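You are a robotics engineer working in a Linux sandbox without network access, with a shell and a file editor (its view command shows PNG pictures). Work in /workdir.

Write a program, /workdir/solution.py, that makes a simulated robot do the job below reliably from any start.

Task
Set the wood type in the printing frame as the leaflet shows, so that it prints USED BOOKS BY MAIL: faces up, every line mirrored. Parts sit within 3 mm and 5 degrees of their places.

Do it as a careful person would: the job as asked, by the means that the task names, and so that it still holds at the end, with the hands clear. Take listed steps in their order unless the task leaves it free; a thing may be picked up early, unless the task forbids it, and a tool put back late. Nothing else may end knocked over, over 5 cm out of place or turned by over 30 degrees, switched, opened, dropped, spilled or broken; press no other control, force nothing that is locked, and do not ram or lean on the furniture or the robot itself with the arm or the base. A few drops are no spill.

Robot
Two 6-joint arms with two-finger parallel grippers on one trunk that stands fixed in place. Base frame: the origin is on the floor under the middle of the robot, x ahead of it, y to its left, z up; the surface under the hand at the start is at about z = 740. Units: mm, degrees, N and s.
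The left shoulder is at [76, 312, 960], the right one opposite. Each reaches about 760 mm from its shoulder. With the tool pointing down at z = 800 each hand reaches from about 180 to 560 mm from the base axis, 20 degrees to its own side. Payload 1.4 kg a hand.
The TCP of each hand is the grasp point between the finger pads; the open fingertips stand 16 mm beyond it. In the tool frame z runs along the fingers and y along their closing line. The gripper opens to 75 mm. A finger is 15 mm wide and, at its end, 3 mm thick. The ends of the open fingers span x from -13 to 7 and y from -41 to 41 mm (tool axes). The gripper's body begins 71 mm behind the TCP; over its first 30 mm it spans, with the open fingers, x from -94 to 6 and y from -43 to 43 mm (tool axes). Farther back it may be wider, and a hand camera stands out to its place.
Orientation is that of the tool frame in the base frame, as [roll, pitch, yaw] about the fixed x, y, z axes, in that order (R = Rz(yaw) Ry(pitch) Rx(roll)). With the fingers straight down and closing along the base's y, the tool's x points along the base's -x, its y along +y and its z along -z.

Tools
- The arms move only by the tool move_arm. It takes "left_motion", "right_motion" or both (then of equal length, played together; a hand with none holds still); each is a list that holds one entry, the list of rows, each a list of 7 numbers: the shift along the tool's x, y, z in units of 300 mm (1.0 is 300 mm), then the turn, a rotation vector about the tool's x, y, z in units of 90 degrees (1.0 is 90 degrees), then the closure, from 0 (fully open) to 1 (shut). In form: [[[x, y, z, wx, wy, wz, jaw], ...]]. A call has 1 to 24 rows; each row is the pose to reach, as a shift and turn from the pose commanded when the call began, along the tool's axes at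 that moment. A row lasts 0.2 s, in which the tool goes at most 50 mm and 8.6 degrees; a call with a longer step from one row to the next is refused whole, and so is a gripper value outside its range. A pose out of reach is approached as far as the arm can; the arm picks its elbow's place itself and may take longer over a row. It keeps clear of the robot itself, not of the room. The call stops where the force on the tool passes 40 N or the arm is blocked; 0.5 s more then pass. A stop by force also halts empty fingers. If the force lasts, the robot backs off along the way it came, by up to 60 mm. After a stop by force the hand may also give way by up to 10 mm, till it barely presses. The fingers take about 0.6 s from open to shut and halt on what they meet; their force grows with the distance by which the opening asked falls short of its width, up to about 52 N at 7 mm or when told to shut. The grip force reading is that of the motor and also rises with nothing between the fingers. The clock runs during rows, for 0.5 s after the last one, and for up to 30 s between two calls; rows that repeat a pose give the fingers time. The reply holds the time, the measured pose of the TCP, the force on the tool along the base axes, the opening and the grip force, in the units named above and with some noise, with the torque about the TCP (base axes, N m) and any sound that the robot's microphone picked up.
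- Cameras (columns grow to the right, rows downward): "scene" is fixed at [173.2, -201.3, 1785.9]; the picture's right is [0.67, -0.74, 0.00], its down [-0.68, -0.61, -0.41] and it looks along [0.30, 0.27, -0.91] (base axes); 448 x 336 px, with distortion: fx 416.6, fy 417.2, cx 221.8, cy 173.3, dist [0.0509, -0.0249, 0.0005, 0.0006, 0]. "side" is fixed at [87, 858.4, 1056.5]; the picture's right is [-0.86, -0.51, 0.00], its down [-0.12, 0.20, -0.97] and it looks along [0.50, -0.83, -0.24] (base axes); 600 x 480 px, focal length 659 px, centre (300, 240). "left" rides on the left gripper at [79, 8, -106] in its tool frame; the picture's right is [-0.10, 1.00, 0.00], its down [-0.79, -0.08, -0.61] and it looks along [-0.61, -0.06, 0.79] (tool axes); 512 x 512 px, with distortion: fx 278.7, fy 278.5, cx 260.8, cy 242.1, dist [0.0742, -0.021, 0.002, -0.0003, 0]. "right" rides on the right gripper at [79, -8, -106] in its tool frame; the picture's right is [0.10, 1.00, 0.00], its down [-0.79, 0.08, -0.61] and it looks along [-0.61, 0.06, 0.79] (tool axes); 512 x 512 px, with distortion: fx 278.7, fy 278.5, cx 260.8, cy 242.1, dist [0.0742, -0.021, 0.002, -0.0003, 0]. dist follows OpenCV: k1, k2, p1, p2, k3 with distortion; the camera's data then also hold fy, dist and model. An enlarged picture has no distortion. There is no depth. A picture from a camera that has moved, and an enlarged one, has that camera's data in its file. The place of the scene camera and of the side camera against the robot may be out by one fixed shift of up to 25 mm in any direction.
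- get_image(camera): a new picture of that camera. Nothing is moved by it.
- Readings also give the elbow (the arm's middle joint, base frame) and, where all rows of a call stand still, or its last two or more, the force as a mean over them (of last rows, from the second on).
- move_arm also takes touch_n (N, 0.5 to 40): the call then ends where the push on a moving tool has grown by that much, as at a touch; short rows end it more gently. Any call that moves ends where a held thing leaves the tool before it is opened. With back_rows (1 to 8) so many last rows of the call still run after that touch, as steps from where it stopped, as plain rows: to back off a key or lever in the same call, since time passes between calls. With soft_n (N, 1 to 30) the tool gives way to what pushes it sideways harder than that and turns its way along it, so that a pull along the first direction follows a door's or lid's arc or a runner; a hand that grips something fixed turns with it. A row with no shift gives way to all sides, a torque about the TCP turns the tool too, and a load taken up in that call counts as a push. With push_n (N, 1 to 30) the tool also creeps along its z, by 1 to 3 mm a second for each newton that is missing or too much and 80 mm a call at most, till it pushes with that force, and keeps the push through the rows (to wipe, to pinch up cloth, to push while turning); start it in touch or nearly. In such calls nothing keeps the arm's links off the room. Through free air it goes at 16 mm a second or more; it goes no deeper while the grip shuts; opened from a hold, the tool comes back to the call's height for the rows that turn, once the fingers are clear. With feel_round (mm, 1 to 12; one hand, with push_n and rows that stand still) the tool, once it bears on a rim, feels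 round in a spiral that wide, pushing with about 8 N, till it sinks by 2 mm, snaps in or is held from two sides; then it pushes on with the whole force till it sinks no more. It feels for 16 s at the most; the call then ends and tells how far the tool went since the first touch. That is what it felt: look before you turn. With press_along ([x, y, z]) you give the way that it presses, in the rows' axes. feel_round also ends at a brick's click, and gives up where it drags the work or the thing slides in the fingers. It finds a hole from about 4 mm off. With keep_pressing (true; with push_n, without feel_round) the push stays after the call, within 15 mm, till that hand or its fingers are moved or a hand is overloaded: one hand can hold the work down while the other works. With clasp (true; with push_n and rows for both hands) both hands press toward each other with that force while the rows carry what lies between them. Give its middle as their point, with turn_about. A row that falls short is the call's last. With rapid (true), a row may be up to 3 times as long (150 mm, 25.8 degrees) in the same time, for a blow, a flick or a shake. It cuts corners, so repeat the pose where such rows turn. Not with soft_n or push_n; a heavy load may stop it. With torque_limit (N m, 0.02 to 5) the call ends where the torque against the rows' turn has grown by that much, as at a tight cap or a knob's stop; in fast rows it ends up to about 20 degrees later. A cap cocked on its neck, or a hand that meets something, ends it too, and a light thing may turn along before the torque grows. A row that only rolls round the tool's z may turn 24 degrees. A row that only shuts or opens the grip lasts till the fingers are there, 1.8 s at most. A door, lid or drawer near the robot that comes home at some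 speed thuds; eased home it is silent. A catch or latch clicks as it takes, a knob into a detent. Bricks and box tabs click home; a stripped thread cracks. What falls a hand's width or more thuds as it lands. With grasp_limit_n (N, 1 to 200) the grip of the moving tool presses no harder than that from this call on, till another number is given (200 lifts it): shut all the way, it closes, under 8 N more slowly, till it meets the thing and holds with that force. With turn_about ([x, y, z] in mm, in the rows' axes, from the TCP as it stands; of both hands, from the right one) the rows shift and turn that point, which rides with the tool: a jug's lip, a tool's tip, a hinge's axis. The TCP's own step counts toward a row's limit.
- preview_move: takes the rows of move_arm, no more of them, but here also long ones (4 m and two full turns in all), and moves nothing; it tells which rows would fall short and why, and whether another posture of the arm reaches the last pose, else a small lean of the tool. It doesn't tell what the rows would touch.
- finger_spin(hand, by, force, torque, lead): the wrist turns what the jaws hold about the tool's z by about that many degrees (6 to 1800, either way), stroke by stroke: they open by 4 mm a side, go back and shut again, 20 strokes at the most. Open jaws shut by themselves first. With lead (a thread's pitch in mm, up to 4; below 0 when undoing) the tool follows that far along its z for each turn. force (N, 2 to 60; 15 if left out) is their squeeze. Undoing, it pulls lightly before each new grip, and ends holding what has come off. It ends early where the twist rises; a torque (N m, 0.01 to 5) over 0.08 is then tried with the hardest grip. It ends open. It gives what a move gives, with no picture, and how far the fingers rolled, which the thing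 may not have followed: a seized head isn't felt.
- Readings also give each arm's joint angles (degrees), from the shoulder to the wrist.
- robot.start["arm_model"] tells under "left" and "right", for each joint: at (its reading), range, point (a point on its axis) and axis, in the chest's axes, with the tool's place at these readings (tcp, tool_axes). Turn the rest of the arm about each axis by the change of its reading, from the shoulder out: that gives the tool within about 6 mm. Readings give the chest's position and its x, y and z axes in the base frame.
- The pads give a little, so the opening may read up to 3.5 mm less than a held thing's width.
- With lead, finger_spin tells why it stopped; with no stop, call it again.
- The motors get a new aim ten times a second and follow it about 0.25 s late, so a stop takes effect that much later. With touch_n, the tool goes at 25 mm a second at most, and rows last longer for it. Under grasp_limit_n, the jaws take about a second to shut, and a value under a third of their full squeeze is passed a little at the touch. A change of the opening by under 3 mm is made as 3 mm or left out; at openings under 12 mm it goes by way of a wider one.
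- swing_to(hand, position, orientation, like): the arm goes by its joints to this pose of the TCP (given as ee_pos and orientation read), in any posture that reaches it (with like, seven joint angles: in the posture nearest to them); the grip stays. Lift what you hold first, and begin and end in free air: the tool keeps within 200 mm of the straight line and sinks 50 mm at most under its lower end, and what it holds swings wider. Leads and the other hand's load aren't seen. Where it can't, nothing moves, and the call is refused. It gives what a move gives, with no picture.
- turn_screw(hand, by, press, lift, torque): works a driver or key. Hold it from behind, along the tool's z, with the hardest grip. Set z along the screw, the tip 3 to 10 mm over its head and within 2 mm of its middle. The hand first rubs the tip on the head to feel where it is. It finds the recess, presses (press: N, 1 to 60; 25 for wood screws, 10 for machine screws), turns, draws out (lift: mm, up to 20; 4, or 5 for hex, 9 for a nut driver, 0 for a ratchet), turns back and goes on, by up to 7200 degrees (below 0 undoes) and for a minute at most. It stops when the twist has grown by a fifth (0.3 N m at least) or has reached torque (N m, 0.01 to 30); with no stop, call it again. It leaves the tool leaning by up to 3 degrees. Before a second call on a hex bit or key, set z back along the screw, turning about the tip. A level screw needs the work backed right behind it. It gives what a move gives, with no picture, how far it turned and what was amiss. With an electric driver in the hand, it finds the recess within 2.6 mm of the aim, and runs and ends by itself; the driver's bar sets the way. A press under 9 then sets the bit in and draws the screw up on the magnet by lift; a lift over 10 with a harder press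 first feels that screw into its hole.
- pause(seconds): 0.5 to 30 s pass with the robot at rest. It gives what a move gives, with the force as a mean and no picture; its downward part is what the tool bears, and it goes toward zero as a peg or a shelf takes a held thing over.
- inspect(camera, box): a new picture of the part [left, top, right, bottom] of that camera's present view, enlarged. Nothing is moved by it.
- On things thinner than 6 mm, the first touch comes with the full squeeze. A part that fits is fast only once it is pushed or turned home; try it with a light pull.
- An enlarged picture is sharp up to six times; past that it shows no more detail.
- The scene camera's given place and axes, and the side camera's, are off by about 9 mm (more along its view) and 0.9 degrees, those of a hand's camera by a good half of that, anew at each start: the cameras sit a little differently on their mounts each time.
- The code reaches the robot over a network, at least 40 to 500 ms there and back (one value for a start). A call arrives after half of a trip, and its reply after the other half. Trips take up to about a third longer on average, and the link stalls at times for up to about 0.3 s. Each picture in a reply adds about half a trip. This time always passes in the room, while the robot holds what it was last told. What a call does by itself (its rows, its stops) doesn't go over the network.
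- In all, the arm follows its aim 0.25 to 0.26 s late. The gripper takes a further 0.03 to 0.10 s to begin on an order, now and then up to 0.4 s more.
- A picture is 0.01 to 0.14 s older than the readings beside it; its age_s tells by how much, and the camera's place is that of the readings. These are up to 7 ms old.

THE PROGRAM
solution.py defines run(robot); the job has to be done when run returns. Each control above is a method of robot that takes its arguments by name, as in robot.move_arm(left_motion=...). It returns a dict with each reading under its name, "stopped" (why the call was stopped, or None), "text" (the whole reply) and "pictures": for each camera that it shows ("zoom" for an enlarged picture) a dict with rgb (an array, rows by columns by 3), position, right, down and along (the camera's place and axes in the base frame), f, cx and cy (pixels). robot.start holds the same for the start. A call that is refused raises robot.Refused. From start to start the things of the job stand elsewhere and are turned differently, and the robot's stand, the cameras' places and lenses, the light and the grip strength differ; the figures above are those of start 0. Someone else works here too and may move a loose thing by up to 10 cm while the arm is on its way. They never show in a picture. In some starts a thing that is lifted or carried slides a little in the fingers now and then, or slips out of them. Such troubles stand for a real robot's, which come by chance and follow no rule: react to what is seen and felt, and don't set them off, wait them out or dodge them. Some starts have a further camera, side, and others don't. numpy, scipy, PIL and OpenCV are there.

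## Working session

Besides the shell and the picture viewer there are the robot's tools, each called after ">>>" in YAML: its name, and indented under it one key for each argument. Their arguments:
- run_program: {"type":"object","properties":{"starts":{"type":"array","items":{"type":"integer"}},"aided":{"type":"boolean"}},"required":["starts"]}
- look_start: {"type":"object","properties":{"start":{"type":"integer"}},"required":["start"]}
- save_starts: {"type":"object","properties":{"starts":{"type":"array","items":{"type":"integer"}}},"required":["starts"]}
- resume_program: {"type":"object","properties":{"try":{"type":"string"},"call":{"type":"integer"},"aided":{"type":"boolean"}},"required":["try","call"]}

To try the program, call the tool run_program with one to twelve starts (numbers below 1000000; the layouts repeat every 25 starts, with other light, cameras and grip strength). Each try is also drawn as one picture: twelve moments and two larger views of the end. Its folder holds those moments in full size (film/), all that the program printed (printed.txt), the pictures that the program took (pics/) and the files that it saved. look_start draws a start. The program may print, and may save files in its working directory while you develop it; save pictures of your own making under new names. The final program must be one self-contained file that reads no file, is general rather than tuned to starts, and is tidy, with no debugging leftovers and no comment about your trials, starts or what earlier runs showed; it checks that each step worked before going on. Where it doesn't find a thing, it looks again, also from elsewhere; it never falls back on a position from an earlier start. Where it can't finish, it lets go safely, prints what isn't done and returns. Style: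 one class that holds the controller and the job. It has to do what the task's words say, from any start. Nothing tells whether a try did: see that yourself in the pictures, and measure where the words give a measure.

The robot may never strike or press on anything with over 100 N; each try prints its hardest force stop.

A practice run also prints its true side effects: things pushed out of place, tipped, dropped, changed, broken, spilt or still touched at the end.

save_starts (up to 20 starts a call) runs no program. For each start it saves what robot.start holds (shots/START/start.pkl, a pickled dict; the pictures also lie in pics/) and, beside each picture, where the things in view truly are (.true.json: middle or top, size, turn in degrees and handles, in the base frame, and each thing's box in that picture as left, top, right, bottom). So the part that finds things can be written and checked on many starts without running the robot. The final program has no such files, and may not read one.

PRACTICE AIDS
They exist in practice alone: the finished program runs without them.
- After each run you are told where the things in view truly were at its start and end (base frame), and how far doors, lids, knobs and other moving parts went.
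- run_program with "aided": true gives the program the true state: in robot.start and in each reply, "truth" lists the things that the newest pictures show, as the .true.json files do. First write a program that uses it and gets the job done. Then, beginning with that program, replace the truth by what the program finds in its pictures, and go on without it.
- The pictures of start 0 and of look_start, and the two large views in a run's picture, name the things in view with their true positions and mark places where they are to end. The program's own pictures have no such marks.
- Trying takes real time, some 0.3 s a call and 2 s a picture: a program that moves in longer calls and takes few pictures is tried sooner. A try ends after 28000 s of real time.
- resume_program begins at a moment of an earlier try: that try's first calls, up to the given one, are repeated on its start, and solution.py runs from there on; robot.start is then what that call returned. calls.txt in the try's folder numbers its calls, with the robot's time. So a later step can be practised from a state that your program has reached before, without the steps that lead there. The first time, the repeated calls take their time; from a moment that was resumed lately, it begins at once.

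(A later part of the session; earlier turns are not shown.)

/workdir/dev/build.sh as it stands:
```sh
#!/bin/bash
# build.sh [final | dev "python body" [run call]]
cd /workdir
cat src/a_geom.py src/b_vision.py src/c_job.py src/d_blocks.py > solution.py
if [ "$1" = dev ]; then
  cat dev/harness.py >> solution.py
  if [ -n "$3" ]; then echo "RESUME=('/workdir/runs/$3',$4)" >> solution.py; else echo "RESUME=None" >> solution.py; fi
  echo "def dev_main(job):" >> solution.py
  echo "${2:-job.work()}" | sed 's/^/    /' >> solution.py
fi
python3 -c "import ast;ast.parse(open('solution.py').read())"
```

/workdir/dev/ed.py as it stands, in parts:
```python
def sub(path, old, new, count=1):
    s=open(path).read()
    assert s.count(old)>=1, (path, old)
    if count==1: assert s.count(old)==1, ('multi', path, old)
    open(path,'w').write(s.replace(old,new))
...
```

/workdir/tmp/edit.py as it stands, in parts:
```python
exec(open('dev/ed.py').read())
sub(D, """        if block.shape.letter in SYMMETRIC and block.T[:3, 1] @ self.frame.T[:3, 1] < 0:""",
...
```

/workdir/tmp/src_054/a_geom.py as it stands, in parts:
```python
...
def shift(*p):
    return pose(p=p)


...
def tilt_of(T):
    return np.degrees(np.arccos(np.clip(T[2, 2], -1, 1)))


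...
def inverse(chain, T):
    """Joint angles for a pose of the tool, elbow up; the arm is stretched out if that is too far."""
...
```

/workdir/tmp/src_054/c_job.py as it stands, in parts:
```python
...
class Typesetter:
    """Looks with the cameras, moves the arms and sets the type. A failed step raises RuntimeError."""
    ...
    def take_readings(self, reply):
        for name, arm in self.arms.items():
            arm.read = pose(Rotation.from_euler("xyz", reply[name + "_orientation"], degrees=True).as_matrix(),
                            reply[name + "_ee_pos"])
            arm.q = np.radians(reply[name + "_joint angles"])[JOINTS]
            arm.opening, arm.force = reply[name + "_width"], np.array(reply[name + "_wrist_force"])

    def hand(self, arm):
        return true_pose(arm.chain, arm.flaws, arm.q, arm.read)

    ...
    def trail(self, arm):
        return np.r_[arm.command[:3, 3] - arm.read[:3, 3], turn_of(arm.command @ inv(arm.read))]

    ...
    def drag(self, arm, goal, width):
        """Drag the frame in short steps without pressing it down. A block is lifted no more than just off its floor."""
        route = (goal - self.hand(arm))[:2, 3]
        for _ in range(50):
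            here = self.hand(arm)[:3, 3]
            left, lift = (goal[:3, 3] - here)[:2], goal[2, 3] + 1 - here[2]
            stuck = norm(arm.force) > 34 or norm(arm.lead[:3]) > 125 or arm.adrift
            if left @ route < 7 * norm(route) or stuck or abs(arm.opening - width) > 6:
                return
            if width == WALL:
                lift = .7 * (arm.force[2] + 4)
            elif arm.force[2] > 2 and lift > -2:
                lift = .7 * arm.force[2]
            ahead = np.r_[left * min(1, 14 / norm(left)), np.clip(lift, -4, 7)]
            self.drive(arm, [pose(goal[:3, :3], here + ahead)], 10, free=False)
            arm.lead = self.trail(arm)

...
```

View /workdir/tmp/show.png

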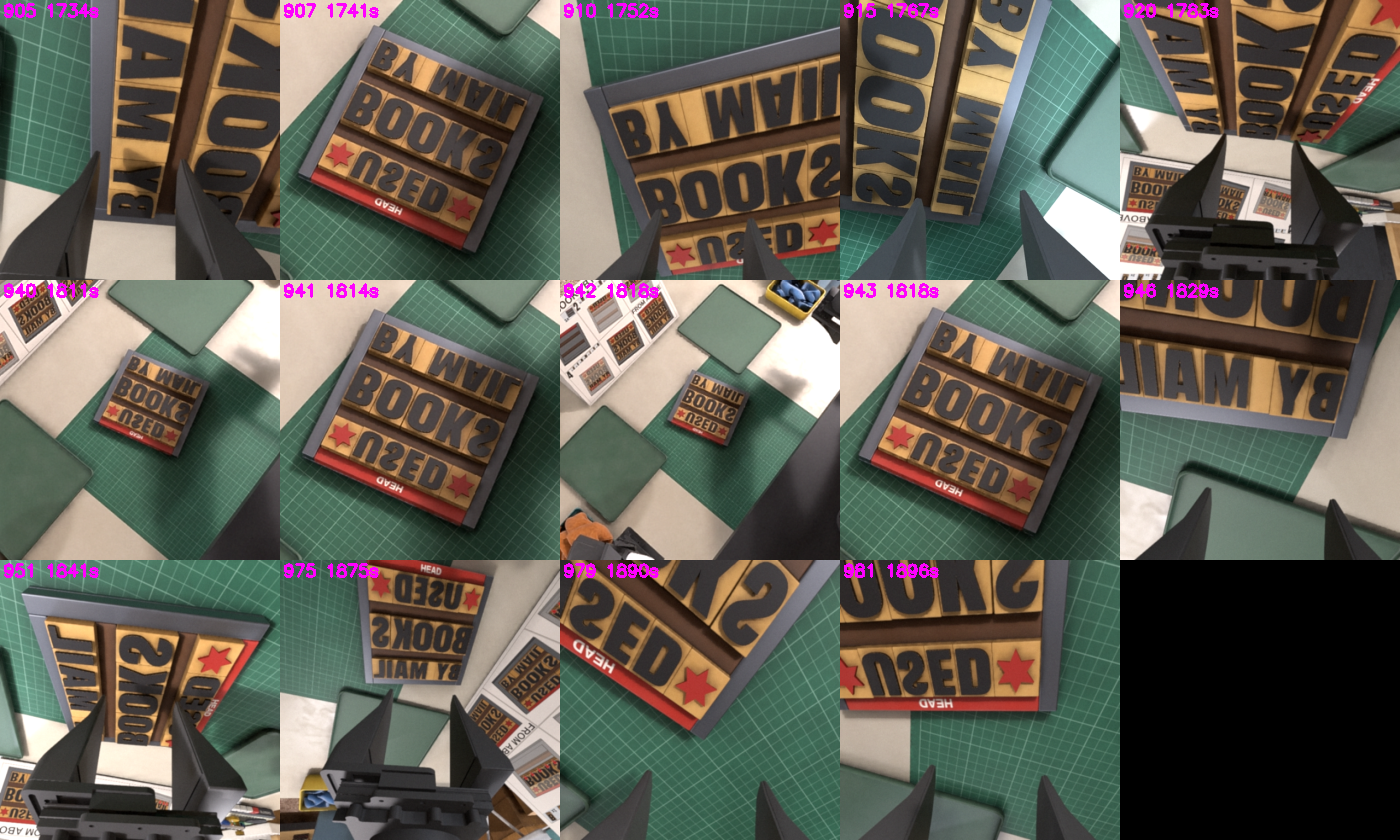

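```bash
cd /workdir && n=$(grep -n "draw_frame" runs/053_start21/log.txt | tail -1 | cut -d: -f1); sed -n "$((n-3)),$((n+42))p" runs/053_start21/log.txt | grep -v "look\|row " | cut -c1-200; ls runs/053_start21/ck_* | sed 's/.*ck_//' | sort -n | tail -4 | tr '\n' ' '
```

```text
[1005 2070s]  seat slot(blank,22,-59) ok [-0.1  0.2  2.  -0.8 -0.1  0.1] [0.75, 1.0] face 0.98
[1005 2070s]  seat slot(Y,43,-59) ok [ 0.7  0.2 -0.  -0.2 -0.  -0.2] [0.98] face 0.88
[1005 2070s]  seat slot(B,68,-59) ok [ 1.8 -0.1  0.  -0.   0.1  0.7] [0.88, 0.83] face 0.64
[1005 2070s] draw_frame [165.5  -1.4   0. ]
[1005 2070s]  frame_grip [165.5  -1.4   0. ]
[1005 2070s]   -> [right,{cost=76.07 key=[frame,32,0,0] x=32.50 y=0.00 T=<[404.4 -35.9 777.2] ty13.9 t28.0> route=[165.5  -1.4   0. ] width=48 opening=57.00}]
[1006 2076s]  grip right (57.0,) 57.5 0.0
[1007 2082s]  drive right 19 <[404.4 -35.9 817.2] ty13.9 t28.0> miss [ 0.1 -0.1 -0.7] [ 0.  -0.4  0. ] lead [ 0.  -0.3  0.4  0.   0.  -0.3] F [0.4, -0.1, 0.9] w 57.5
[1009 2084s]  drive right 1 <[402.9 -36.5 798.6] ty13.9 t28.0> miss [-0.8 -0.8  1.2] [ 0.2 -0.1 -0.3] lead [ 0.8  0.5 -0.8 -0.2  0.1  0. ] F [-0.3, -0.8, 0.8] w 57.5
[1010 2085s]  drive right 1 <[402.9 -36.5 798.6] ty13.9 t28.0> miss [ 0.2  0.1 -0.3] [-0.1  0.1 -0. ] lead [ 0.6  0.4 -0.6 -0.1  0.   0.1] F [0.2, -0.1, 0.2] w 57.5
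[1011 2087s]  drive right 2 <[402.9 -36.5 778.6] ty13.9 t28.0> miss [0.  0.1 0.9] [-0.2  0.2 -0. ] lead [ 0.6  0.4 -0.6 -0.1  0.   0.1] F [-0.1, 0.6, 0.1] w 57.5
[1012 2088s]  grip right (0,) 46.8 53.3
[1013 2090s]  drive right 1 <[417.6 -37.3 781.6] ty13.9 t28.0> miss [-10.2  -2.2  -1.5] [-0.4  2.3  0.3] lead [ 0.6  0.4 -0.6 -0.1  0.   0.1] F [-5.0, -1.2, 3.6] w 46.8
[1014 2091s]  drive right 1 <[421.4 -39.4 782.6] ty13.9 t28.0> miss [-12.4  -1.   -3. ] [-0.3  3.1  0.1] lead [10.8  2.4  1.3  0.3 -2.3 -0.3] F [-11.5, -1.5, 9.2] w 46.8
[1015 2092s]  drive right 1 <[423.  -40.3 786. ] ty13.9 t28.0> miss [-12.3  -0.7  -5.6] [0.1 3.4 0.2] lead [23.2  3.3  4.7  0.6 -5.4 -0.5] F [-15.0, 1.3, 10.7] w 46.8
[1016 2093s]  drive right 1 <[424.7 -40.8 787.4] ty13.9 t28.0> miss [-12.7  -0.8  -6.7] [0.2 3.5 0.1] lead [35.5  3.9 10.7  0.5 -8.8 -0.8] F [-17.7, 1.6, 9.2] w 46.8
[1017 2095s]  drive right 1 <[426.  -41.3 787.2] ty13.9 t28.0> miss [-13.2  -0.6  -6.2] [-0.1  3.1  0.4] lead [ 48.1   4.6  17.8   0.4 -12.3  -1.1] F [-19.8, 1.4, 8.2] w 46.8
[1018 2096s]  drive right 1 <[426.9 -41.6 786.7] ty13.9 t28.0> miss [-10.3  -0.4  -6.3] [-0.6  2.9  1. ] lead [ 61.3   5.   24.5   0.5 -15.4  -1.5] F [-21.5, 1.0, 9.4] w 46.9
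[1019 2097s]  drive right 1 <[430.5 -41.7 787. ] ty13.9 t28.0> miss [-5.5 -0.7 -6.5] [-0.2  1.8  1.4] lead [ 71.7   5.3  31.4   1.3 -18.3  -2.5] F [-20.2, 0.9, 6.5] w 46.9
[1020 2098s]  drive right 1 <[439.1 -42.  785.1] ty13.9 t28.0> miss [ 0.1 -0.  -4.5] [-0.   0.   1.2] lead [ 77.1   6.   38.1   1.7 -20.   -3.9] F [-21.2, -1.7, 6.4] w 46.8
[1021 2100s]  drive right 1 <[453.2 -41.7 785. ] ty13.9 t28.0> miss [ 4.2  0.2 -2.1] [-0.3 -1.1  0.5] lead [ 77.    6.1  42.6   2.  -20.   -5.1] F [-15.9, -0.6, -3.2] w 46.8
[1022 2101s]  drive right 1 <[471.3 -41.1 780.3] ty13.9 t28.0> miss [ 3.4 -0.3  3.9] [-0.2 -1.   0.1] lead [ 72.8   5.9  44.7   2.5 -18.8  -5.5] F [-15.8, -1.1, -2.1] w 46.8
[1023 2102s]  drive right 1 <[488.7 -41.  780.3] ty13.9 t28.0> miss [ 1.1 -0.2  2.8] [-0.3 -0.4 -0.4] lead [ 69.4   6.2  40.6   2.7 -17.8  -5.5] F [-17.6, -1.1, 3.0] w 46.8
[1024 2104s]  drive right 1 <[503.8 -40.8 780.3] ty13.9 t28.0> miss [-3.7 -0.4  0.1] [-0.4  0.5 -0.5] lead [ 68.3   6.4  37.8   2.9 -17.5  -5.1] F [-19.9, 0.1, 5.7] w 46.8
[1025 2105s]  drive right 1 <[514.1 -40.7 784.4] ty13.9 t28.0> miss [-3.2 -0.4 -3.7] [-0.   1.3 -0.4] lead [ 72.    6.7  37.8   3.2 -18.   -4.5] F [-18.8, -2.4, 1.5] w 46.8
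[1026 2106s]  drive right 1 <[524.9 -40.4 780.3] ty13.9 t28.0> miss [ 0.7  0.4 -0.3] [ 0.2 -0.2 -0.2] lead [ 75.1   7.1  41.7   3.1 -19.3  -4.2] F [-18.7, -0.6, 1.0] w 46.8
[1027 2108s]  drive right 1 <[539.6 -39.6 780.3] ty13.9 t28.0> miss [-2.3 -0.3 -0.6] [-0.1  0.5  0.1] lead [ 74.4   6.7  42.    2.9 -19.1  -4. ] F [-20.8, -0.6, 5.7] w 46.8
[1028 2109s]  drive right 1 <[551.3 -39.3 783.7] ty13.9 t28.0> miss [-1.   0.8 -2.5] [-0.   0.6  0.2] lead [ 76.7   6.9  42.6   3.1 -19.6  -4.1] F [-15.9, 0.0, 0.3] w 46.8
[1029 2110s]  drive right 1 <[564.3 -38.6 780.3] ty13.9 t28.0> miss [ 2.9  1.  -0.4] [ 0.1 -0.7  0.2] lead [ 77.7   6.   45.2   3.1 -20.2  -4.3] F [-19.0, -1.3, 1.6] w 46.8
[1030 2113s]  drive right 1 <[567.2 -37.6 777.3] ty14.1 t28.7> miss [-0.8  2.7  1.5] [0.7 0.  0.4] lead [ 0.6  0.4 -0.6 -0.1  0.   0.1] F [-0.3, 0.8, 0.5] w 46.8
[1031 2114s]  grip right (57.0,) 56.8 0.0
[1032 2115s]  drive right 1 <[566.8 -36.  819.1] ty14.2 t28.7> miss [-0.4  1.1 -2.8] [-0.2  0.2  0.1] lead [ 1.  -0.8  2.3  0.1 -0.2 -0. ] F [0.1, -0.5, -1.2] w 56.8
[1034 2121s]  drive right 20 <[521.1 -72.6 924.4] ty-71.8 t12.0> miss [ 1.2 -1.3  1.2] [-0.2 -0.1  0.1] lead [-0.2  0.5  1.1  0.3 -0.  -0.1] F [-0.9, 0.0, 0.8] w 56.8
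[1035 2121s]  spot_frame view [543.7 -40.4 740. ] 130 [ 14.3  20.3  26.3  32.3  38.3  44.3  50.3  56.3  62.3  68.3  74.3  80.3  86.3  92.3  98.3 104.3 110.3 116.3 122.3 128.3 134.3 140.3 146.3 152.3 1
 230.3 236.3 242.3 248.3 254.3 260.3 266.3 272.3 278.3 284.3 290.3 296.3 302.3 308.3 314.3 320.3 326.3 332.3 338.3 344.3 350.3 356.3 362.3 368.3]
[1035 2121s]   -> {T=<[541.5 -39.1 740. ] y15.2 t1.5> score=0.90}
[1038 2137s]  drive right 42 <[432.4  17.7 868.4] ty136.8 t0.0> miss [0.5 1.1 1.6] [ 0.5 -0.2 -0.2] lead [-0.7 -0.7 -0.7 -0.2  0.2  0.1] F [-1.0, -1.6, 0.1] w 56.8
[1039 2137s]  seat slot(star,-67,59) ok [ 0.9 -0.1  0.   0.2  0.1  0. ] [0.98] face 0.9
[1040 2143s]  drive right 11 <[461.1  26.8 868.2] ty95.6 t12.0> miss [-1.  -0.2 -1.3] [-0.2  0.4  0.5] lead [ 0.3 -0.4  0.7 -0.  -0.1 -0.4] F [-0.4, 0.7, 0.2] w 56.8
976.pkl 988.pkl 1003.pkl 1085.pkl 
```

```bash
cd /workdir && cat > tmp/drag_tail.py <<'EOF'

import pickle
np.set_printoptions(precision=1, suppress=True, linewidth=200)
def run(robot):
    job = Typesetter(NS(start=pickle.load(open('/workdir/shots/18/start.pkl', 'rb')))); job.robot = robot
    job.take_readings(robot.start); arm = job.arms['right']; arm.command = arm.read; arm.jaw = 1.
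    job.frame.T = shift(400, 0, 740)
    plain = job.drive
    def drive(*a, **k):
        try: plain(*a, **k)
        finally: print(arm.read[:3, 3], round(180 - tilt_of(arm.read)), 'F', arm.force, 'lead', job.trail(arm), 'elbow', np.degrees([arm.q[2], inverse(arm.chain, arm.command)[2]]), arm.adrift)
    job.drive = drive
    try: job.drag(arm, shift(ROUTE, 0, 0) @ arm.read, 48)
    except RuntimeError as e: print(e)
EOF
cat src/a_geom.py src/b_vision.py src/c_job.py src/d_blocks.py tmp/drag_tail.py > solution.py; echo "ROUTE=60" >> solution.py
```

```text
(no output)
```

>>> resume_program:
  try: "runs/054_start218"
  call: 881

```text
start 218: the program crashed; ended at 1686 s after 0 calls; force stops 0; side effects: type is still touched; picture: runs/056_start218/film.png
truly, at the start (base frame, mm): printing frame middle [506.0, -63.0, 749.0], turned 13.0 degrees; star block middle [627.0, 227.0, 756.0], turned -86.0 degrees; letter u block middle [547.0, 223.0, 756.0], turned -88.0 degrees; letter s block middle [471.0, 148.0, 756.0], turned -88.0 degrees; letter e block middle [544.0, 295.0, 756.0], turned -85.0 degrees; letter d block middle [475.0, -360.0, 756.0], turned -89.0 degrees; star block middle [635.0, -288.0, 756.0], turned -89.0 degrees; large letter b block middle [464.0, 291.0, 756.0], turned -84.0 degrees; large letter o block middle [555.0, -288.0, 756.0], turned -94.0 degrees; large letter o block middle [551.0, 151.0, 756.0], turned -92.0 degrees; large letter k block middle [475.0, -432.0, 756.0], turned -86.0 degrees; large letter s block middle [624.0, 299.0, 756.0], turned -86.0 degrees; letter b block middle [468.0, 220.0, 756.0], turned -85.0 degrees; letter y block middle [475.0, -288.0, 756.0], turned -92.0 degrees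; blank block middle [532.0, -359.0, 754.0], turned 23.0 degrees; letter m block middle [631.0, 155.0, 756.0], turned -90.0 degrees
truly, at the end (base frame, mm): printing frame middle [465.0, -75.0, 749.0], turned 22.0 degrees; star block middle [381.0, -45.0, 758.0], turned -158.0 degrees; letter u block middle [476.0, -8.0, 758.0], turned 22.0 degrees; letter s block middle [452.0, -17.0, 758.0], turned 22.0 degrees; letter e block middle [431.0, -26.0, 758.0], turned 22.0 degrees; letter d block middle [408.0, -35.0, 758.0], turned 22.0 degrees; star block middle [504.0, 4.0, 758.0], turned -159.0 degrees; large letter b block middle [526.0, -51.0, 758.0], turned 22.0 degrees; large letter o block middle [462.0, -77.0, 758.0], turned -158.0 degrees; large letter o block middle [494.0, -63.0, 758.0], turned -158.0 degrees; large letter k block middle [430.0, -89.0, 758.0], turned 22.0 degrees; large letter s block middle [402.0, -101.0, 758.0], turned 22.0 degrees; letter b block middle [552.0, -104.0, 758.0], turned 22.0 degrees; letter y block middle [527.0, -114.0, 758.0], turned 22.0 degrees; blank block middle [508.0, -122.0, 756.0], turned 22.0 degrees; letter m block middle [485.0, -131.0, 758.0], turned 22.0 degrees
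Traceback (most recent call last):
  File "solution.py", line 1875, in run
    job = Typesetter(NS(start=pickle.load(open('/workdir/shots/18/start.pkl', 'rb')))); job.robot = robot
                                          ~~~~^^^^^^^^^^^^^^^^^^^^^^^^^^^^^^^^^^^^^
FileNotFoundError: [Errno 2] No such file or directory: '/workdir/shots/18/start.pkl'
```

```bash
cd /workdir && ls shots | tr '\n' ' '; sed -i 's#shots/18/#shots/0/#' tmp/drag_tail.py; cat src/a_geom.py src/b_vision.py src/c_job.py src/d_blocks.py tmp/drag_tail.py > solution.py; echo "ROUTE=43" >> solution.py
```

```text
0 1 10 11 2 3 4 5 6 7 8 9 
```

>>> resume_program:
  try: "runs/054_start218"
  call: 881

```text
start 218: the program ran to its end; ended at 1697 s after 8 calls; force stops 0; side effects: type is still touched; picture: runs/057_start218/film.png
truly, at the start (base frame, mm): printing frame middle [506.0, -63.0, 749.0], turned 13.0 degrees; star block middle [627.0, 227.0, 756.0], turned -86.0 degrees; letter u block middle [547.0, 223.0, 756.0], turned -88.0 degrees; letter s block middle [471.0, 148.0, 756.0], turned -88.0 degrees; letter e block middle [544.0, 295.0, 756.0], turned -85.0 degrees; letter d block middle [475.0, -360.0, 756.0], turned -89.0 degrees; star block middle [635.0, -288.0, 756.0], turned -89.0 degrees; large letter b block middle [464.0, 291.0, 756.0], turned -84.0 degrees; large letter o block middle [555.0, -288.0, 756.0], turned -94.0 degrees; large letter o block middle [551.0, 151.0, 756.0], turned -92.0 degrees; large letter k block middle [475.0, -432.0, 756.0], turned -86.0 degrees; large letter s block middle [624.0, 299.0, 756.0], turned -86.0 degrees; letter b block middle [468.0, 220.0, 756.0], turned -85.0 degrees; letter y block middle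 [475.0, -288.0, 756.0], turned -92.0 degrees; blank block middle [532.0, -359.0, 754.0], turned 23.0 degrees; letter m block middle [631.0, 155.0, 756.0], turned -90.0 degrees
truly, at the end (base frame, mm): printing frame middle [468.0, -75.0, 749.0], turned 22.0 degrees; star block middle [384.0, -45.0, 758.0], turned -158.0 degrees; letter u block middle [479.0, -8.0, 758.0], turned 22.0 degrees; letter s block middle [455.0, -17.0, 758.0], turned 22.0 degrees; letter e block middle [434.0, -26.0, 758.0], turned 22.0 degrees; letter d block middle [412.0, -35.0, 758.0], turned 22.0 degrees; star block middle [507.0, 4.0, 758.0], turned -158.0 degrees; large letter b block middle [530.0, -50.0, 758.0], turned 22.0 degrees; large letter o block middle [465.0, -76.0, 758.0], turned -158.0 degrees; large letter o block middle [499.0, -63.0, 760.0], turned -158.0 degrees; large letter k block middle [434.0, -89.0, 758.0], turned 22.0 degrees; large letter s block middle [405.0, -101.0, 758.0], turned 22.0 degrees; letter b block middle [555.0, -104.0, 758.0], turned 21.0 degrees; letter y block middle [530.0, -114.0, 758.0], turned 22.0 degrees; blank block middle [511.0, -121.0, 756.0], turned 22.0 degrees; letter m block middle [488.0, -130.0, 758.0], turned 22.0 degrees
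[491.4 -55.5 782.7] 15 F [-4.1 -0.9  2.2] lead [10.1  2.1  0.5  0.5 -2.   0. ] elbow [67.4 66.8] False
[493.1 -56.6 782.9] 14 F [-7.6  0.3  4.7] lead [22.4  4.   1.8  0.7 -5.2 -0. ] elbow [65.2 64.8] False
[494.  -57.2 783.1] 14 F [-6.4  0.7  7.8] lead [35.4  5.7  4.9  1.  -8.2 -0.1] elbow [64.8 64.2] False
[495.7 -57.9 784.1] 14 F [-13.1  -0.7   1.8] lead [ 47.7   7.9   9.4   1.2 -11.6  -0.1] elbow [64.  63.5] False
[496.4 -57.9 782.4] 14 F [-13.6  -0.2  11.8] lead [ 60.8   9.7  10.2   1.8 -15.   -0. ] elbow [63.1 63.5] False
[497.5 -58.1 783.1] 14 F [-16.8   0.4   9.9] lead [ 73.6  11.7  16.5   2.4 -17.9   0. ] elbow [63.4 63.4] False
[499.1 -58.6 783.8] 14 F [-16.3   1.8  11.3] lead [ 85.9  14.2  22.7   3.  -21.    0.1] elbow [62.6 62.4] False
[495.3 -56.8 784.3] 13 F [-0.3  0.8  0. ] lead [ 0.  0.  0. -0.  0.  0.] elbow [62.  61.9] False
the right arm stopped: stopped in row 3 (right hand): the arm was blocked; the commanded pose is now the measured one
```

```bash
cd /workdir && python3 - <<'EOF'
exec(open('dev/ed.py').read())
sub(C,'''            ahead = np.r_[left * min(1, 14 / norm(left)), np.clip(lift, -4, 7)]
''','''            stride = np.interp(lift, [2, 6], [14, 3])
            ahead = np.r_[left * min(1, stride / norm(left)), np.clip(lift, -4, 7)]
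''')
EOF
cat src/a_geom.py src/b_vision.py src/c_job.py src/d_blocks.py tmp/drag_tail.py > solution.py; echo "ROUTE=43" >> solution.py
```

```text
(no output)
```

>>> resume_program:
  try: "runs/054_start218"
  call: 881

```text
start 218: the program ran to its end; ended at 1701 s after 12 calls; force stops 0; side effects: type is still touched; picture: runs/058_start218/film.png
truly, at the start (base frame, mm): printing frame middle [506.0, -63.0, 749.0], turned 13.0 degrees; star block middle [627.0, 227.0, 756.0], turned -86.0 degrees; letter u block middle [547.0, 223.0, 756.0], turned -88.0 degrees; letter s block middle [471.0, 148.0, 756.0], turned -88.0 degrees; letter e block middle [544.0, 295.0, 756.0], turned -85.0 degrees; letter d block middle [475.0, -360.0, 756.0], turned -89.0 degrees; star block middle [635.0, -288.0, 756.0], turned -89.0 degrees; large letter b block middle [464.0, 291.0, 756.0], turned -84.0 degrees; large letter o block middle [555.0, -288.0, 756.0], turned -94.0 degrees; large letter o block middle [551.0, 151.0, 756.0], turned -92.0 degrees; large letter k block middle [475.0, -432.0, 756.0], turned -86.0 degrees; large letter s block middle [624.0, 299.0, 756.0], turned -86.0 degrees; letter b block middle [468.0, 220.0, 756.0], turned -85.0 degrees; letter y block middle [475.0, -288.0, 756.0], turned -92.0 degrees; blank block middle [532.0, -359.0, 754.0], turned 23.0 degrees; letter m block middle [631.0, 155.0, 756.0], turned -90.0 degrees
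truly, at the end (base frame, mm): printing frame middle [497.0, -73.0, 749.0], turned 23.0 degrees; star block middle [413.0, -44.0, 758.0], turned -157.0 degrees; letter u block middle [507.0, -5.0, 758.0], turned 23.0 degrees; letter s block middle [483.0, -15.0, 758.0], turned 23.0 degrees; letter e block middle [462.0, -24.0, 758.0], turned 23.0 degrees; letter d block middle [440.0, -33.0, 758.0], turned 23.0 degrees; star block middle [534.0, 7.0, 758.0], turned -157.0 degrees; large letter b block middle [559.0, -47.0, 759.0], turned 23.0 degrees; large letter o block middle [494.0, -74.0, 758.0], turned -157.0 degrees; large letter o block middle [528.0, -60.0, 759.0], turned -157.0 degrees; large letter k block middle [462.0, -87.0, 758.0], turned 23.0 degrees; large letter s block middle [434.0, -99.0, 758.0], turned 23.0 degrees; letter b block middle [583.0, -100.0, 758.0], turned 23.0 degrees; letter y block middle [559.0, -110.0, 758.0], turned 23.0 degrees; blank block middle [540.0, -118.0, 756.0], turned 23.0 degrees; letter m block middle [518.0, -127.0, 758.0], turned 23.0 degrees
[491.4 -55.4 782.7] 15 F [-4.1 -0.9  2.1] lead [10.1  2.   0.5  0.5 -2.   0. ] elbow [67.4 66.8] False
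[493.1 -56.7 782.9] 14 F [-7.4  0.5  3.4] lead [22.4  4.   1.8  0.7 -5.2 -0. ] elbow [65.4 64.8] False
[494.  -57.4 782.9] 14 F [-8.9 -0.1  6.6] lead [34.4  5.9  4.2  1.1 -8.2 -0.1] elbow [64.9 64.8] False
[494.4 -57.4 783.6] 16 F [-7.8  0.6  4.7] lead [40.7  6.6  8.1  0.9 -9.9 -0. ] elbow [67.7 67.5] False
[495.6 -57.  783.8] 15 F [-9.7 -0.3  2.8] lead [ 49.9   7.3  11.2   1.4 -12.3   0.1] elbow [65.2 65.6] False
[496.9 -58.  783.4] 14 F [-17.4  -0.4   6.7] lead [ 62.6   9.8  13.5   2.2 -15.4   0.3] elbow [63.1 64. ] False
[497.  -58.3 783.8] 16 F [-11.9   1.3   6.4] lead [ 69.   11.   17.8   2.2 -16.9   0.3] elbow [67.1 67.2] False
[497.6 -58.2 783.7] 16 F [-16.9   1.1   7.3] lead [ 75.5  11.9  22.4   2.3 -18.4   0.4] elbow [66.9 66.2] False
[502.6 -57.7 784.8] 17 F [-13.1   0.9   5.3] lead [ 75.9  12.2  26.4   2.1 -19.    0.2] elbow [66.3 66.1] False
[510.5 -57.  786.1] 17 F [-16.6  -1.7  -1.9] lead [ 77.2  12.9  28.8   2.3 -19.2  -0.3] elbow [62.8 62.2] False
[519.6 -56.1 784. ] 16 F [-21.8  -3.    5.7] lead [ 81.9  14.5  28.    3.3 -20.3  -0.8] elbow [55.6 55.6] False
[527.8 -54.8 785.4] 17 F [-17.1  -3.3   1.9] lead [ 81.9  15.2  30.6   3.8 -20.3  -1.2] elbow [53.6 53.5] False
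```

```bash
cd /workdir && python3 - <<'EOF'
exec(open('dev/ed.py').read())
sub(C,'''            stride = np.interp(lift, [2, 6], [14, 3])
''','''            stride = np.interp(arm.force[2], [3, 8.5], [14, 3])
''')
sub(C,'''        for _ in range(50):
            here = self.hand(arm)[:3, 3]''','''        for _ in range(70):
            here = self.hand(arm)[:3, 3]''')
EOF
cat src/a_geom.py src/b_vision.py src/c_job.py src/d_blocks.py tmp/drag_tail.py > solution.py; echo "ROUTE=165" >> solution.py; sed -n '918,926p' runs/054_start221/calls.txt
```

```text
918 1777.8 s move_arm
919 1782.8 s move_arm
920 1782.9 s inspect
921 1785.4 s move_arm
922 1786.8 s move_arm
923 1788.2 s move_arm
924 1789.6 s move_arm
925 1791.1 s move_arm
926 1792.3 s move_arm
```

>>> resume_program:
  try: "runs/054_start221"
  call: 923

```text
start 221: the program ran to its end; ended at 1788 s after 0 calls; force stops 0; side effects: none; picture: runs/059_start221/film.png
truly, at the start (base frame, mm): printing frame middle [540.0, -45.0, 749.0], turned 13.0 degrees; star block middle [635.0, 270.0, 756.0], turned -89.0 degrees; letter u block middle [529.0, 293.0, 756.0], turned -102.0 degrees; letter s block middle [475.0, 198.0, 756.0], turned -90.0 degrees; letter e block middle [555.0, 342.0, 756.0], turned -88.0 degrees; letter d block middle [475.0, -310.0, 756.0], turned -89.0 degrees; star block middle [635.0, -238.0, 756.0], turned -89.0 degrees; large letter b block middle [475.0, 342.0, 756.0], turned -87.0 degrees; large letter o block middle [555.0, -238.0, 756.0], turned -94.0 degrees; large letter o block middle [555.0, 198.0, 756.0], turned -95.0 degrees; large letter k block middle [475.0, -382.0, 756.0], turned -86.0 degrees; large letter s block middle [635.0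, 342.0, 756.0], turned -89.0 degrees; letter b block middle [475.0, 270.0, 756.0], turned -87.0 degrees; letter y block middle [475.0, -238.0, 756.0], turned -92.0 degrees; blank block middle [555.0, -310.0, 754.0], turned -89.0 degrees; letter m block middle [635.0, 198.0, 756.0], turned -93.0 degrees
truly, at the end (base frame, mm): printing frame middle [424.0, -45.0, 749.0], turned 14.0 degrees; star block middle [473.0, 29.0, 758.0], turned -166.0 degrees; letter u block middle [444.0, 21.0, 758.0], turned 14.0 degrees; letter s block middle [419.0, 14.0, 758.0], turned 14.0 degrees; letter e block middle [397.0, 9.0, 758.0], turned 14.0 degrees; letter d block middle [374.0, 3.0, 758.0], turned 14.0 degrees; star block middle [345.0, -5.0, 758.0], turned -166.0 degrees; large letter b block middle [488.0, -29.0, 758.0], turned 14.0 degrees; large letter o block middle [421.0, -45.0, 758.0], turned -166.0 degrees; large letter o block middle [455.0, -37.0, 758.0], turned -166.0 degrees; large letter k block middle [388.0, -54.0, 758.0], turned 14.0 degrees; large letter s block middle [358.0, -62.0, 758.0], turned 14.0 degrees; letter b block middle [506.0, -85.0, 758.0], turned 14.0 degrees; letter y block middle [481.0, -91.0, 758.0], turned 14.0 degrees; blank block middle [461.0, -96.0, 756.0], turned -166.0 degrees; letter m block middle [437.0, -102.0, 758.0], turned 14.0 degrees
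```

```bash
cd /workdir && sed -i 's/^    plain = job.drive$/    job.grip(arm, 0); plain = job.drive/' tmp/drag_tail.py; cat src/a_geom.py src/b_vision.py src/c_job.py src/d_blocks.py tmp/drag_tail.py > solution.py; echo "ROUTE=116" >> solution.py
```

```text
(no output)
```

>>> resume_program:
  try: "runs/054_start221"
  call: 923

```text
start 221: the program ran to its end; ended at 1790 s after 1 calls; force stops 0; side effects: none; picture: runs/060_start221/film.png
truly, at the start (base frame, mm): printing frame middle [540.0, -45.0, 749.0], turned 13.0 degrees; star block middle [635.0, 270.0, 756.0], turned -89.0 degrees; letter u block middle [529.0, 293.0, 756.0], turned -102.0 degrees; letter s block middle [475.0, 198.0, 756.0], turned -90.0 degrees; letter e block middle [555.0, 342.0, 756.0], turned -88.0 degrees; letter d block middle [475.0, -310.0, 756.0], turned -89.0 degrees; star block middle [635.0, -238.0, 756.0], turned -89.0 degrees; large letter b block middle [475.0, 342.0, 756.0], turned -87.0 degrees; large letter o block middle [555.0, -238.0, 756.0], turned -94.0 degrees; large letter o block middle [555.0, 198.0, 756.0], turned -95.0 degrees; large letter k block middle [475.0, -382.0, 756.0], turned -86.0 degrees; large letter s block middle [635.0, 342.0, 756.0], turned -89.0 degrees; letter b block middle [475.0, 270.0, 756.0], turned -87.0 degrees; letter y block middle [475.0, -238.0, 756.0], turned -92.0 degrees; blank block middle [555.0, -310.0, 754.0], turned -89.0 degrees; letter m block middle [635.0, 198.0, 756.0], turned -93.0 degrees
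truly, at the end (base frame, mm): printing frame middle [424.0, -45.0, 749.0], turned 14.0 degrees; star block middle [473.0, 29.0, 758.0], turned -166.0 degrees; letter u block middle [444.0, 21.0, 758.0], turned 14.0 degrees; letter s block middle [419.0, 14.0, 758.0], turned 14.0 degrees; letter e block middle [397.0, 9.0, 758.0], turned 14.0 degrees; letter d block middle [374.0, 3.0, 758.0], turned 14.0 degrees; star block middle [345.0, -5.0, 758.0], turned -166.0 degrees; large letter b block middle [488.0, -29.0, 758.0], turned 14.0 degrees; large letter o block middle [421.0, -45.0, 758.0], turned -166.0 degrees; large letter o block middle [455.0, -37.0, 758.0], turned -166.0 degrees; large letter k block middle [388.0, -54.0, 758.0], turned 14.0 degrees; large letter s block middle [358.0, -62.0, 758.0], turned 14.0 degrees; letter b block middle [506.0, -85.0, 758.0], turned 14.0 degrees; letter y block middle [481.0, -91.0, 758.0], turned 14.0 degrees; blank block middle [461.0, -96.0, 756.0], turned -166.0 degrees; letter m block middle [437.0, -102.0, 758.0], turned 14.0 degrees
```

```bash
cd /workdir && sed -i 's/^    job.grip(arm, 0); plain = job.drive$/    print(arm.read[:3, 3], arm.opening); arm.jaw = 1 - 57 \/ 75; job.move(arm, [shift(0, 0, -20) @ arm.read], 1.5, 12); job.grip(arm, 0); print(arm.read[:3, 3], arm.opening); plain = job.drive/' tmp/drag_tail.py; cat src/a_geom.py src/b_vision.py src/c_job.py src/d_blocks.py tmp/drag_tail.py > solution.py; echo "ROUTE=116" >> solution.py
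```

```text
(no output)
```

>>> resume_program:
  try: "runs/054_start221"
  call: 923

```text
start 221: the program ran to its end; ended at 1813 s after 22 calls; force stops 0; side effects: type is still touched; picture: runs/061_start221/film.png
truly, at the start (base frame, mm): printing frame middle [540.0, -45.0, 749.0], turned 13.0 degrees; star block middle [635.0, 270.0, 756.0], turned -89.0 degrees; letter u block middle [529.0, 293.0, 756.0], turned -102.0 degrees; letter s block middle [475.0, 198.0, 756.0], turned -90.0 degrees; letter e block middle [555.0, 342.0, 756.0], turned -88.0 degrees; letter d block middle [475.0, -310.0, 756.0], turned -89.0 degrees; star block middle [635.0, -238.0, 756.0], turned -89.0 degrees; large letter b block middle [475.0, 342.0, 756.0], turned -87.0 degrees; large letter o block middle [555.0, -238.0, 756.0], turned -94.0 degrees; large letter o block middle [555.0, 198.0, 756.0], turned -95.0 degrees; large letter k block middle [475.0, -382.0, 756.0], turned -86.0 degrees; large letter s block middle [635.0, 342.0, 756.0], turned -89.0 degrees; letter b block middle [475.0, 270.0, 756.0], turned -87.0 degrees; letter y block middle [475.0, -238.0, 756.0], turned -92.0 degrees; blank block middle [555.0, -310.0, 754.0], turned -89.0 degrees; letter m block middle [635.0, 198.0, 756.0], turned -93.0 degrees
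truly, at the end (base frame, mm): printing frame middle [522.0, -39.0, 749.0], turned 14.0 degrees; star block middle [571.0, 35.0, 758.0], turned -166.0 degrees; letter u block middle [542.0, 27.0, 758.0], turned 14.0 degrees; letter s block middle [517.0, 20.0, 758.0], turned 14.0 degrees; letter e block middle [495.0, 15.0, 758.0], turned 14.0 degrees; letter d block middle [472.0, 9.0, 758.0], turned 14.0 degrees; star block middle [443.0, 2.0, 758.0], turned -166.0 degrees; large letter b block middle [588.0, -22.0, 759.0], turned 14.0 degrees; large letter o block middle [519.0, -39.0, 758.0], turned -166.0 degrees; large letter o block middle [555.0, -31.0, 758.0], turned -166.0 degrees; large letter k block middle [486.0, -47.0, 758.0], turned 14.0 degrees; large letter s block middle [456.0, -55.0, 758.0], turned 14.0 degrees; letter b block middle [604.0, -79.0, 758.0], turned 14.0 degrees; letter y block middle [579.0, -84.0, 758.0], turned 14.0 degrees; blank block middle [559.0, -90.0, 756.0], turned -166.0 degrees; letter m block middle [535.0, -96.0, 758.0], turned 14.0 degrees
[444.8 -28.9 805. ] 57.4
[445.3 -29.  784.8] 46.7
[448.8 -31.4 784.5] 28 F [-6.  -1.4  7. ] lead [11.1  2.   1.4  0.4 -2.3 -0.3] elbow [98.  97.4] False
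[449.6 -31.7 785.4] 29 F [-3.3  0.5  4.5] lead [16.3  2.4  5.4  0.5 -4.  -0.6] elbow [99.1 98.9] False
[450.7 -32.3 785.4] 28 F [-9.8 -0.6  2.9] lead [26.2  3.3  8.6  0.8 -6.2 -0.9] elbow [98.2 97.8] False
[452.2 -33.  784.8] 28 F [-16.7  -0.9  11.5] lead [38.7  4.4 11.2  1.2 -8.9 -1.1] elbow [97.3 96.5] False
[451.8 -33.2 786.1] 29 F [-11.2   1.8   6.5] lead [ 42.1   4.7  16.9   0.8 -10.4  -1.4] elbow [99.3 98.7] False
[452.3 -33.2 786. ] 29 F [-13.8   1.4   6.6] lead [ 48.6   5.   21.5   0.7 -12.   -1.7] elbow [98.9 97.9] False
[453.3 -33.2 786.5] 29 F [-14.3   1.5   3.6] lead [ 54.4   5.3  25.7   0.9 -13.6  -2. ] elbow [98.4 97.4] False
[454.8 -33.8 785.5] 28 F [-21.7  -1.1   8.6] lead [ 65.7   6.3  29.2   1.8 -16.4  -2.3] elbow [96.2 95.6] False
[454.7 -34.  786. ] 29 F [-18.6   1.8   9.3] lead [ 68.8   6.7  34.7   2.1 -17.6  -2.9] elbow [98.5 98.1] False
[459.5 -33.6 788.5] 31 F [-12.6   0.   -1.4] lead [ 67.    6.4  38.7   2.  -17.1  -3.4] elbow [99.3 98.4] False
[470.7 -33.7 787.9] 30 F [-20.4  -1.5   4.5] lead [ 69.7   7.2  36.6   2.7 -17.5  -3.9] elbow [94.8 93.9] False
[475.4 -34.2 785.6] 29 F [-24.9  -1.9  12.7] lead [ 76.    8.2  36.8   3.5 -19.1  -4.2] elbow [92.2 91.5] False
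[475.5 -34.5 785.9] 30 F [-22.3   0.7  13. ] lead [ 78.9   8.7  43.5   3.8 -20.   -4.7] elbow [93.4 92.5] False
[483.3 -33.8 789.2] 32 F [-15.4   0.2  -1.2] lead [ 74.1   8.2  47.2   3.3 -19.1  -4.9] elbow [93.7 92.3] False
[500.  -33.1 790.2] 32 F [-16.7  -0.9  -1.6] lead [ 71.4   8.4  42.8   3.3 -17.7  -4.9] elbow [88.6 86.7] False
[514.6 -32.8 789. ] 31 F [-16.9  -0.7  -0.9] lead [ 70.8   9.   40.    3.3 -17.5  -4.6] elbow [82.4 80.6] False
[528.6 -31.6 786.9] 30 F [-17.9  -2.6   3.2] lead [ 70.7   8.9  38.9   3.6 -17.6  -4.3] elbow [76.8 75.3] False
[540.6 -30.7 787.8] 30 F [-14.7   0.3   0.7] lead [ 72.3   9.1  40.2   3.9 -17.9  -3.9] elbow [71.7 70.1] False
[549.5 -30.3 786. ] 29 F [-25.6  -3.3  12.8] lead [ 77.3   9.9  40.    4.3 -19.3  -3.6] elbow [65.8 64.7] False
[555.7 -29.6 787.3] 31 F [-17.6  -1.7   9.3] lead [ 74.1   9.5  45.7   4.3 -19.2  -3.4] elbow [66.2 65.7] False
```

```bash
cd /workdir && awk 'length>120' src/*.py | head; dev/build.sh && wc -l solution.py && diff solution.py tmp/solution_054.py; python3 -c "import ast;ast.parse(open('solution.py').read())"; grep -n "^class \|^def " solution.py | head -60
```

```text
1871 solution.py
1147c1147
<         for _ in range(70):
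---
>         for _ in range(50):
1157,1158c1157
<             stride = np.interp(arm.force[2], [3, 8.5], [14, 3])
<             ahead = np.r_[left * min(1, stride / norm(left)), np.clip(lift, -4, 7)]
---
>             ahead = np.r_[left * min(1, 14 / norm(left)), np.clip(lift, -4, 7)]
60:def pose(R=np.eye(3), p=(0, 0, 0)):
66:def shift(*p):
70:def rotation(vector):
74:def about(axis, degrees):
78:def turn_of(T):
82:def yaw_of(T):
86:def tilt_of(T):
90:def apply(T, points):
94:def nudge(T, d):
99:def offset(A, B):
105:def downward(yaw, tilt=0):
110:def pinch_pose(R, point, height):
116:def angle_about(axis, a, b):
130:def make_chain(model, chest):
139:def forward(chain, q):
152:def inverse(chain, T):
173:def joint_error(chain, flaws, q):
178:def true_pose(chain, flaws, q, T):
185:def line_points(a, b, step, margin):
194:def make_shape(boxes, step, bevel, glyph=(), ink=INK):
216:def frame_shape():
225:def forme_shape(frame, slots):
240:def block_shape(letter, width, depth):
251:def middle(block):
255:def righted(block, axis):
262:def rise_of(shape, miss):
267:def without(items, item):
273:def distinct(items):
277:def most_unlike(features, count):
285:def finger_points(opening, sign, grow=0.0):
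292:def cast(bodies, eye, directions):
321:def camera_pose(picture):
326:def make_view(picture, T, gain):
332:def project(view, points):
337:def rays(view, uv):
342:def sample(image, uv):
347:def blank_out(view, points):
352:def blank_block(view, block):
357:def chroma(rgb):
361:def white_balance(rgb):
369:def woodness(rgb):
375:def grid(centre, half, res):
380:def rectify(view, centre, half, res):
390:def visible_edges(view, body, others, held):
413:def find_edges(view, uv, edges, reach):
442:def fit(view, shape, T, sigma, reach, others=(), held=False):
475:def best_fit(view, shape, guesses, sigma, others=(), held=False):
491:def fit_views(views, shape, T):
501:def face_match(view, block, others):
521:def match_frame(view, centre, half, yaws):
543:def silhouettes(view, level, res, size, blocks):
565:def as_rows(images):
569:def windows(image, size):
575:def ranked(blocks, scores, res):
583:def match_blocks(view, centre, half, options):
601:def recognise(view, centre, half, options, others):
617:def wood_maps(view, centre, half, res, bodies):
629:def leaning_guesses(views, centre, half, shape):
642:def recognise_leaning(views, centre, half, shapes):
661:def odd_points(view, frame, searched):
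```

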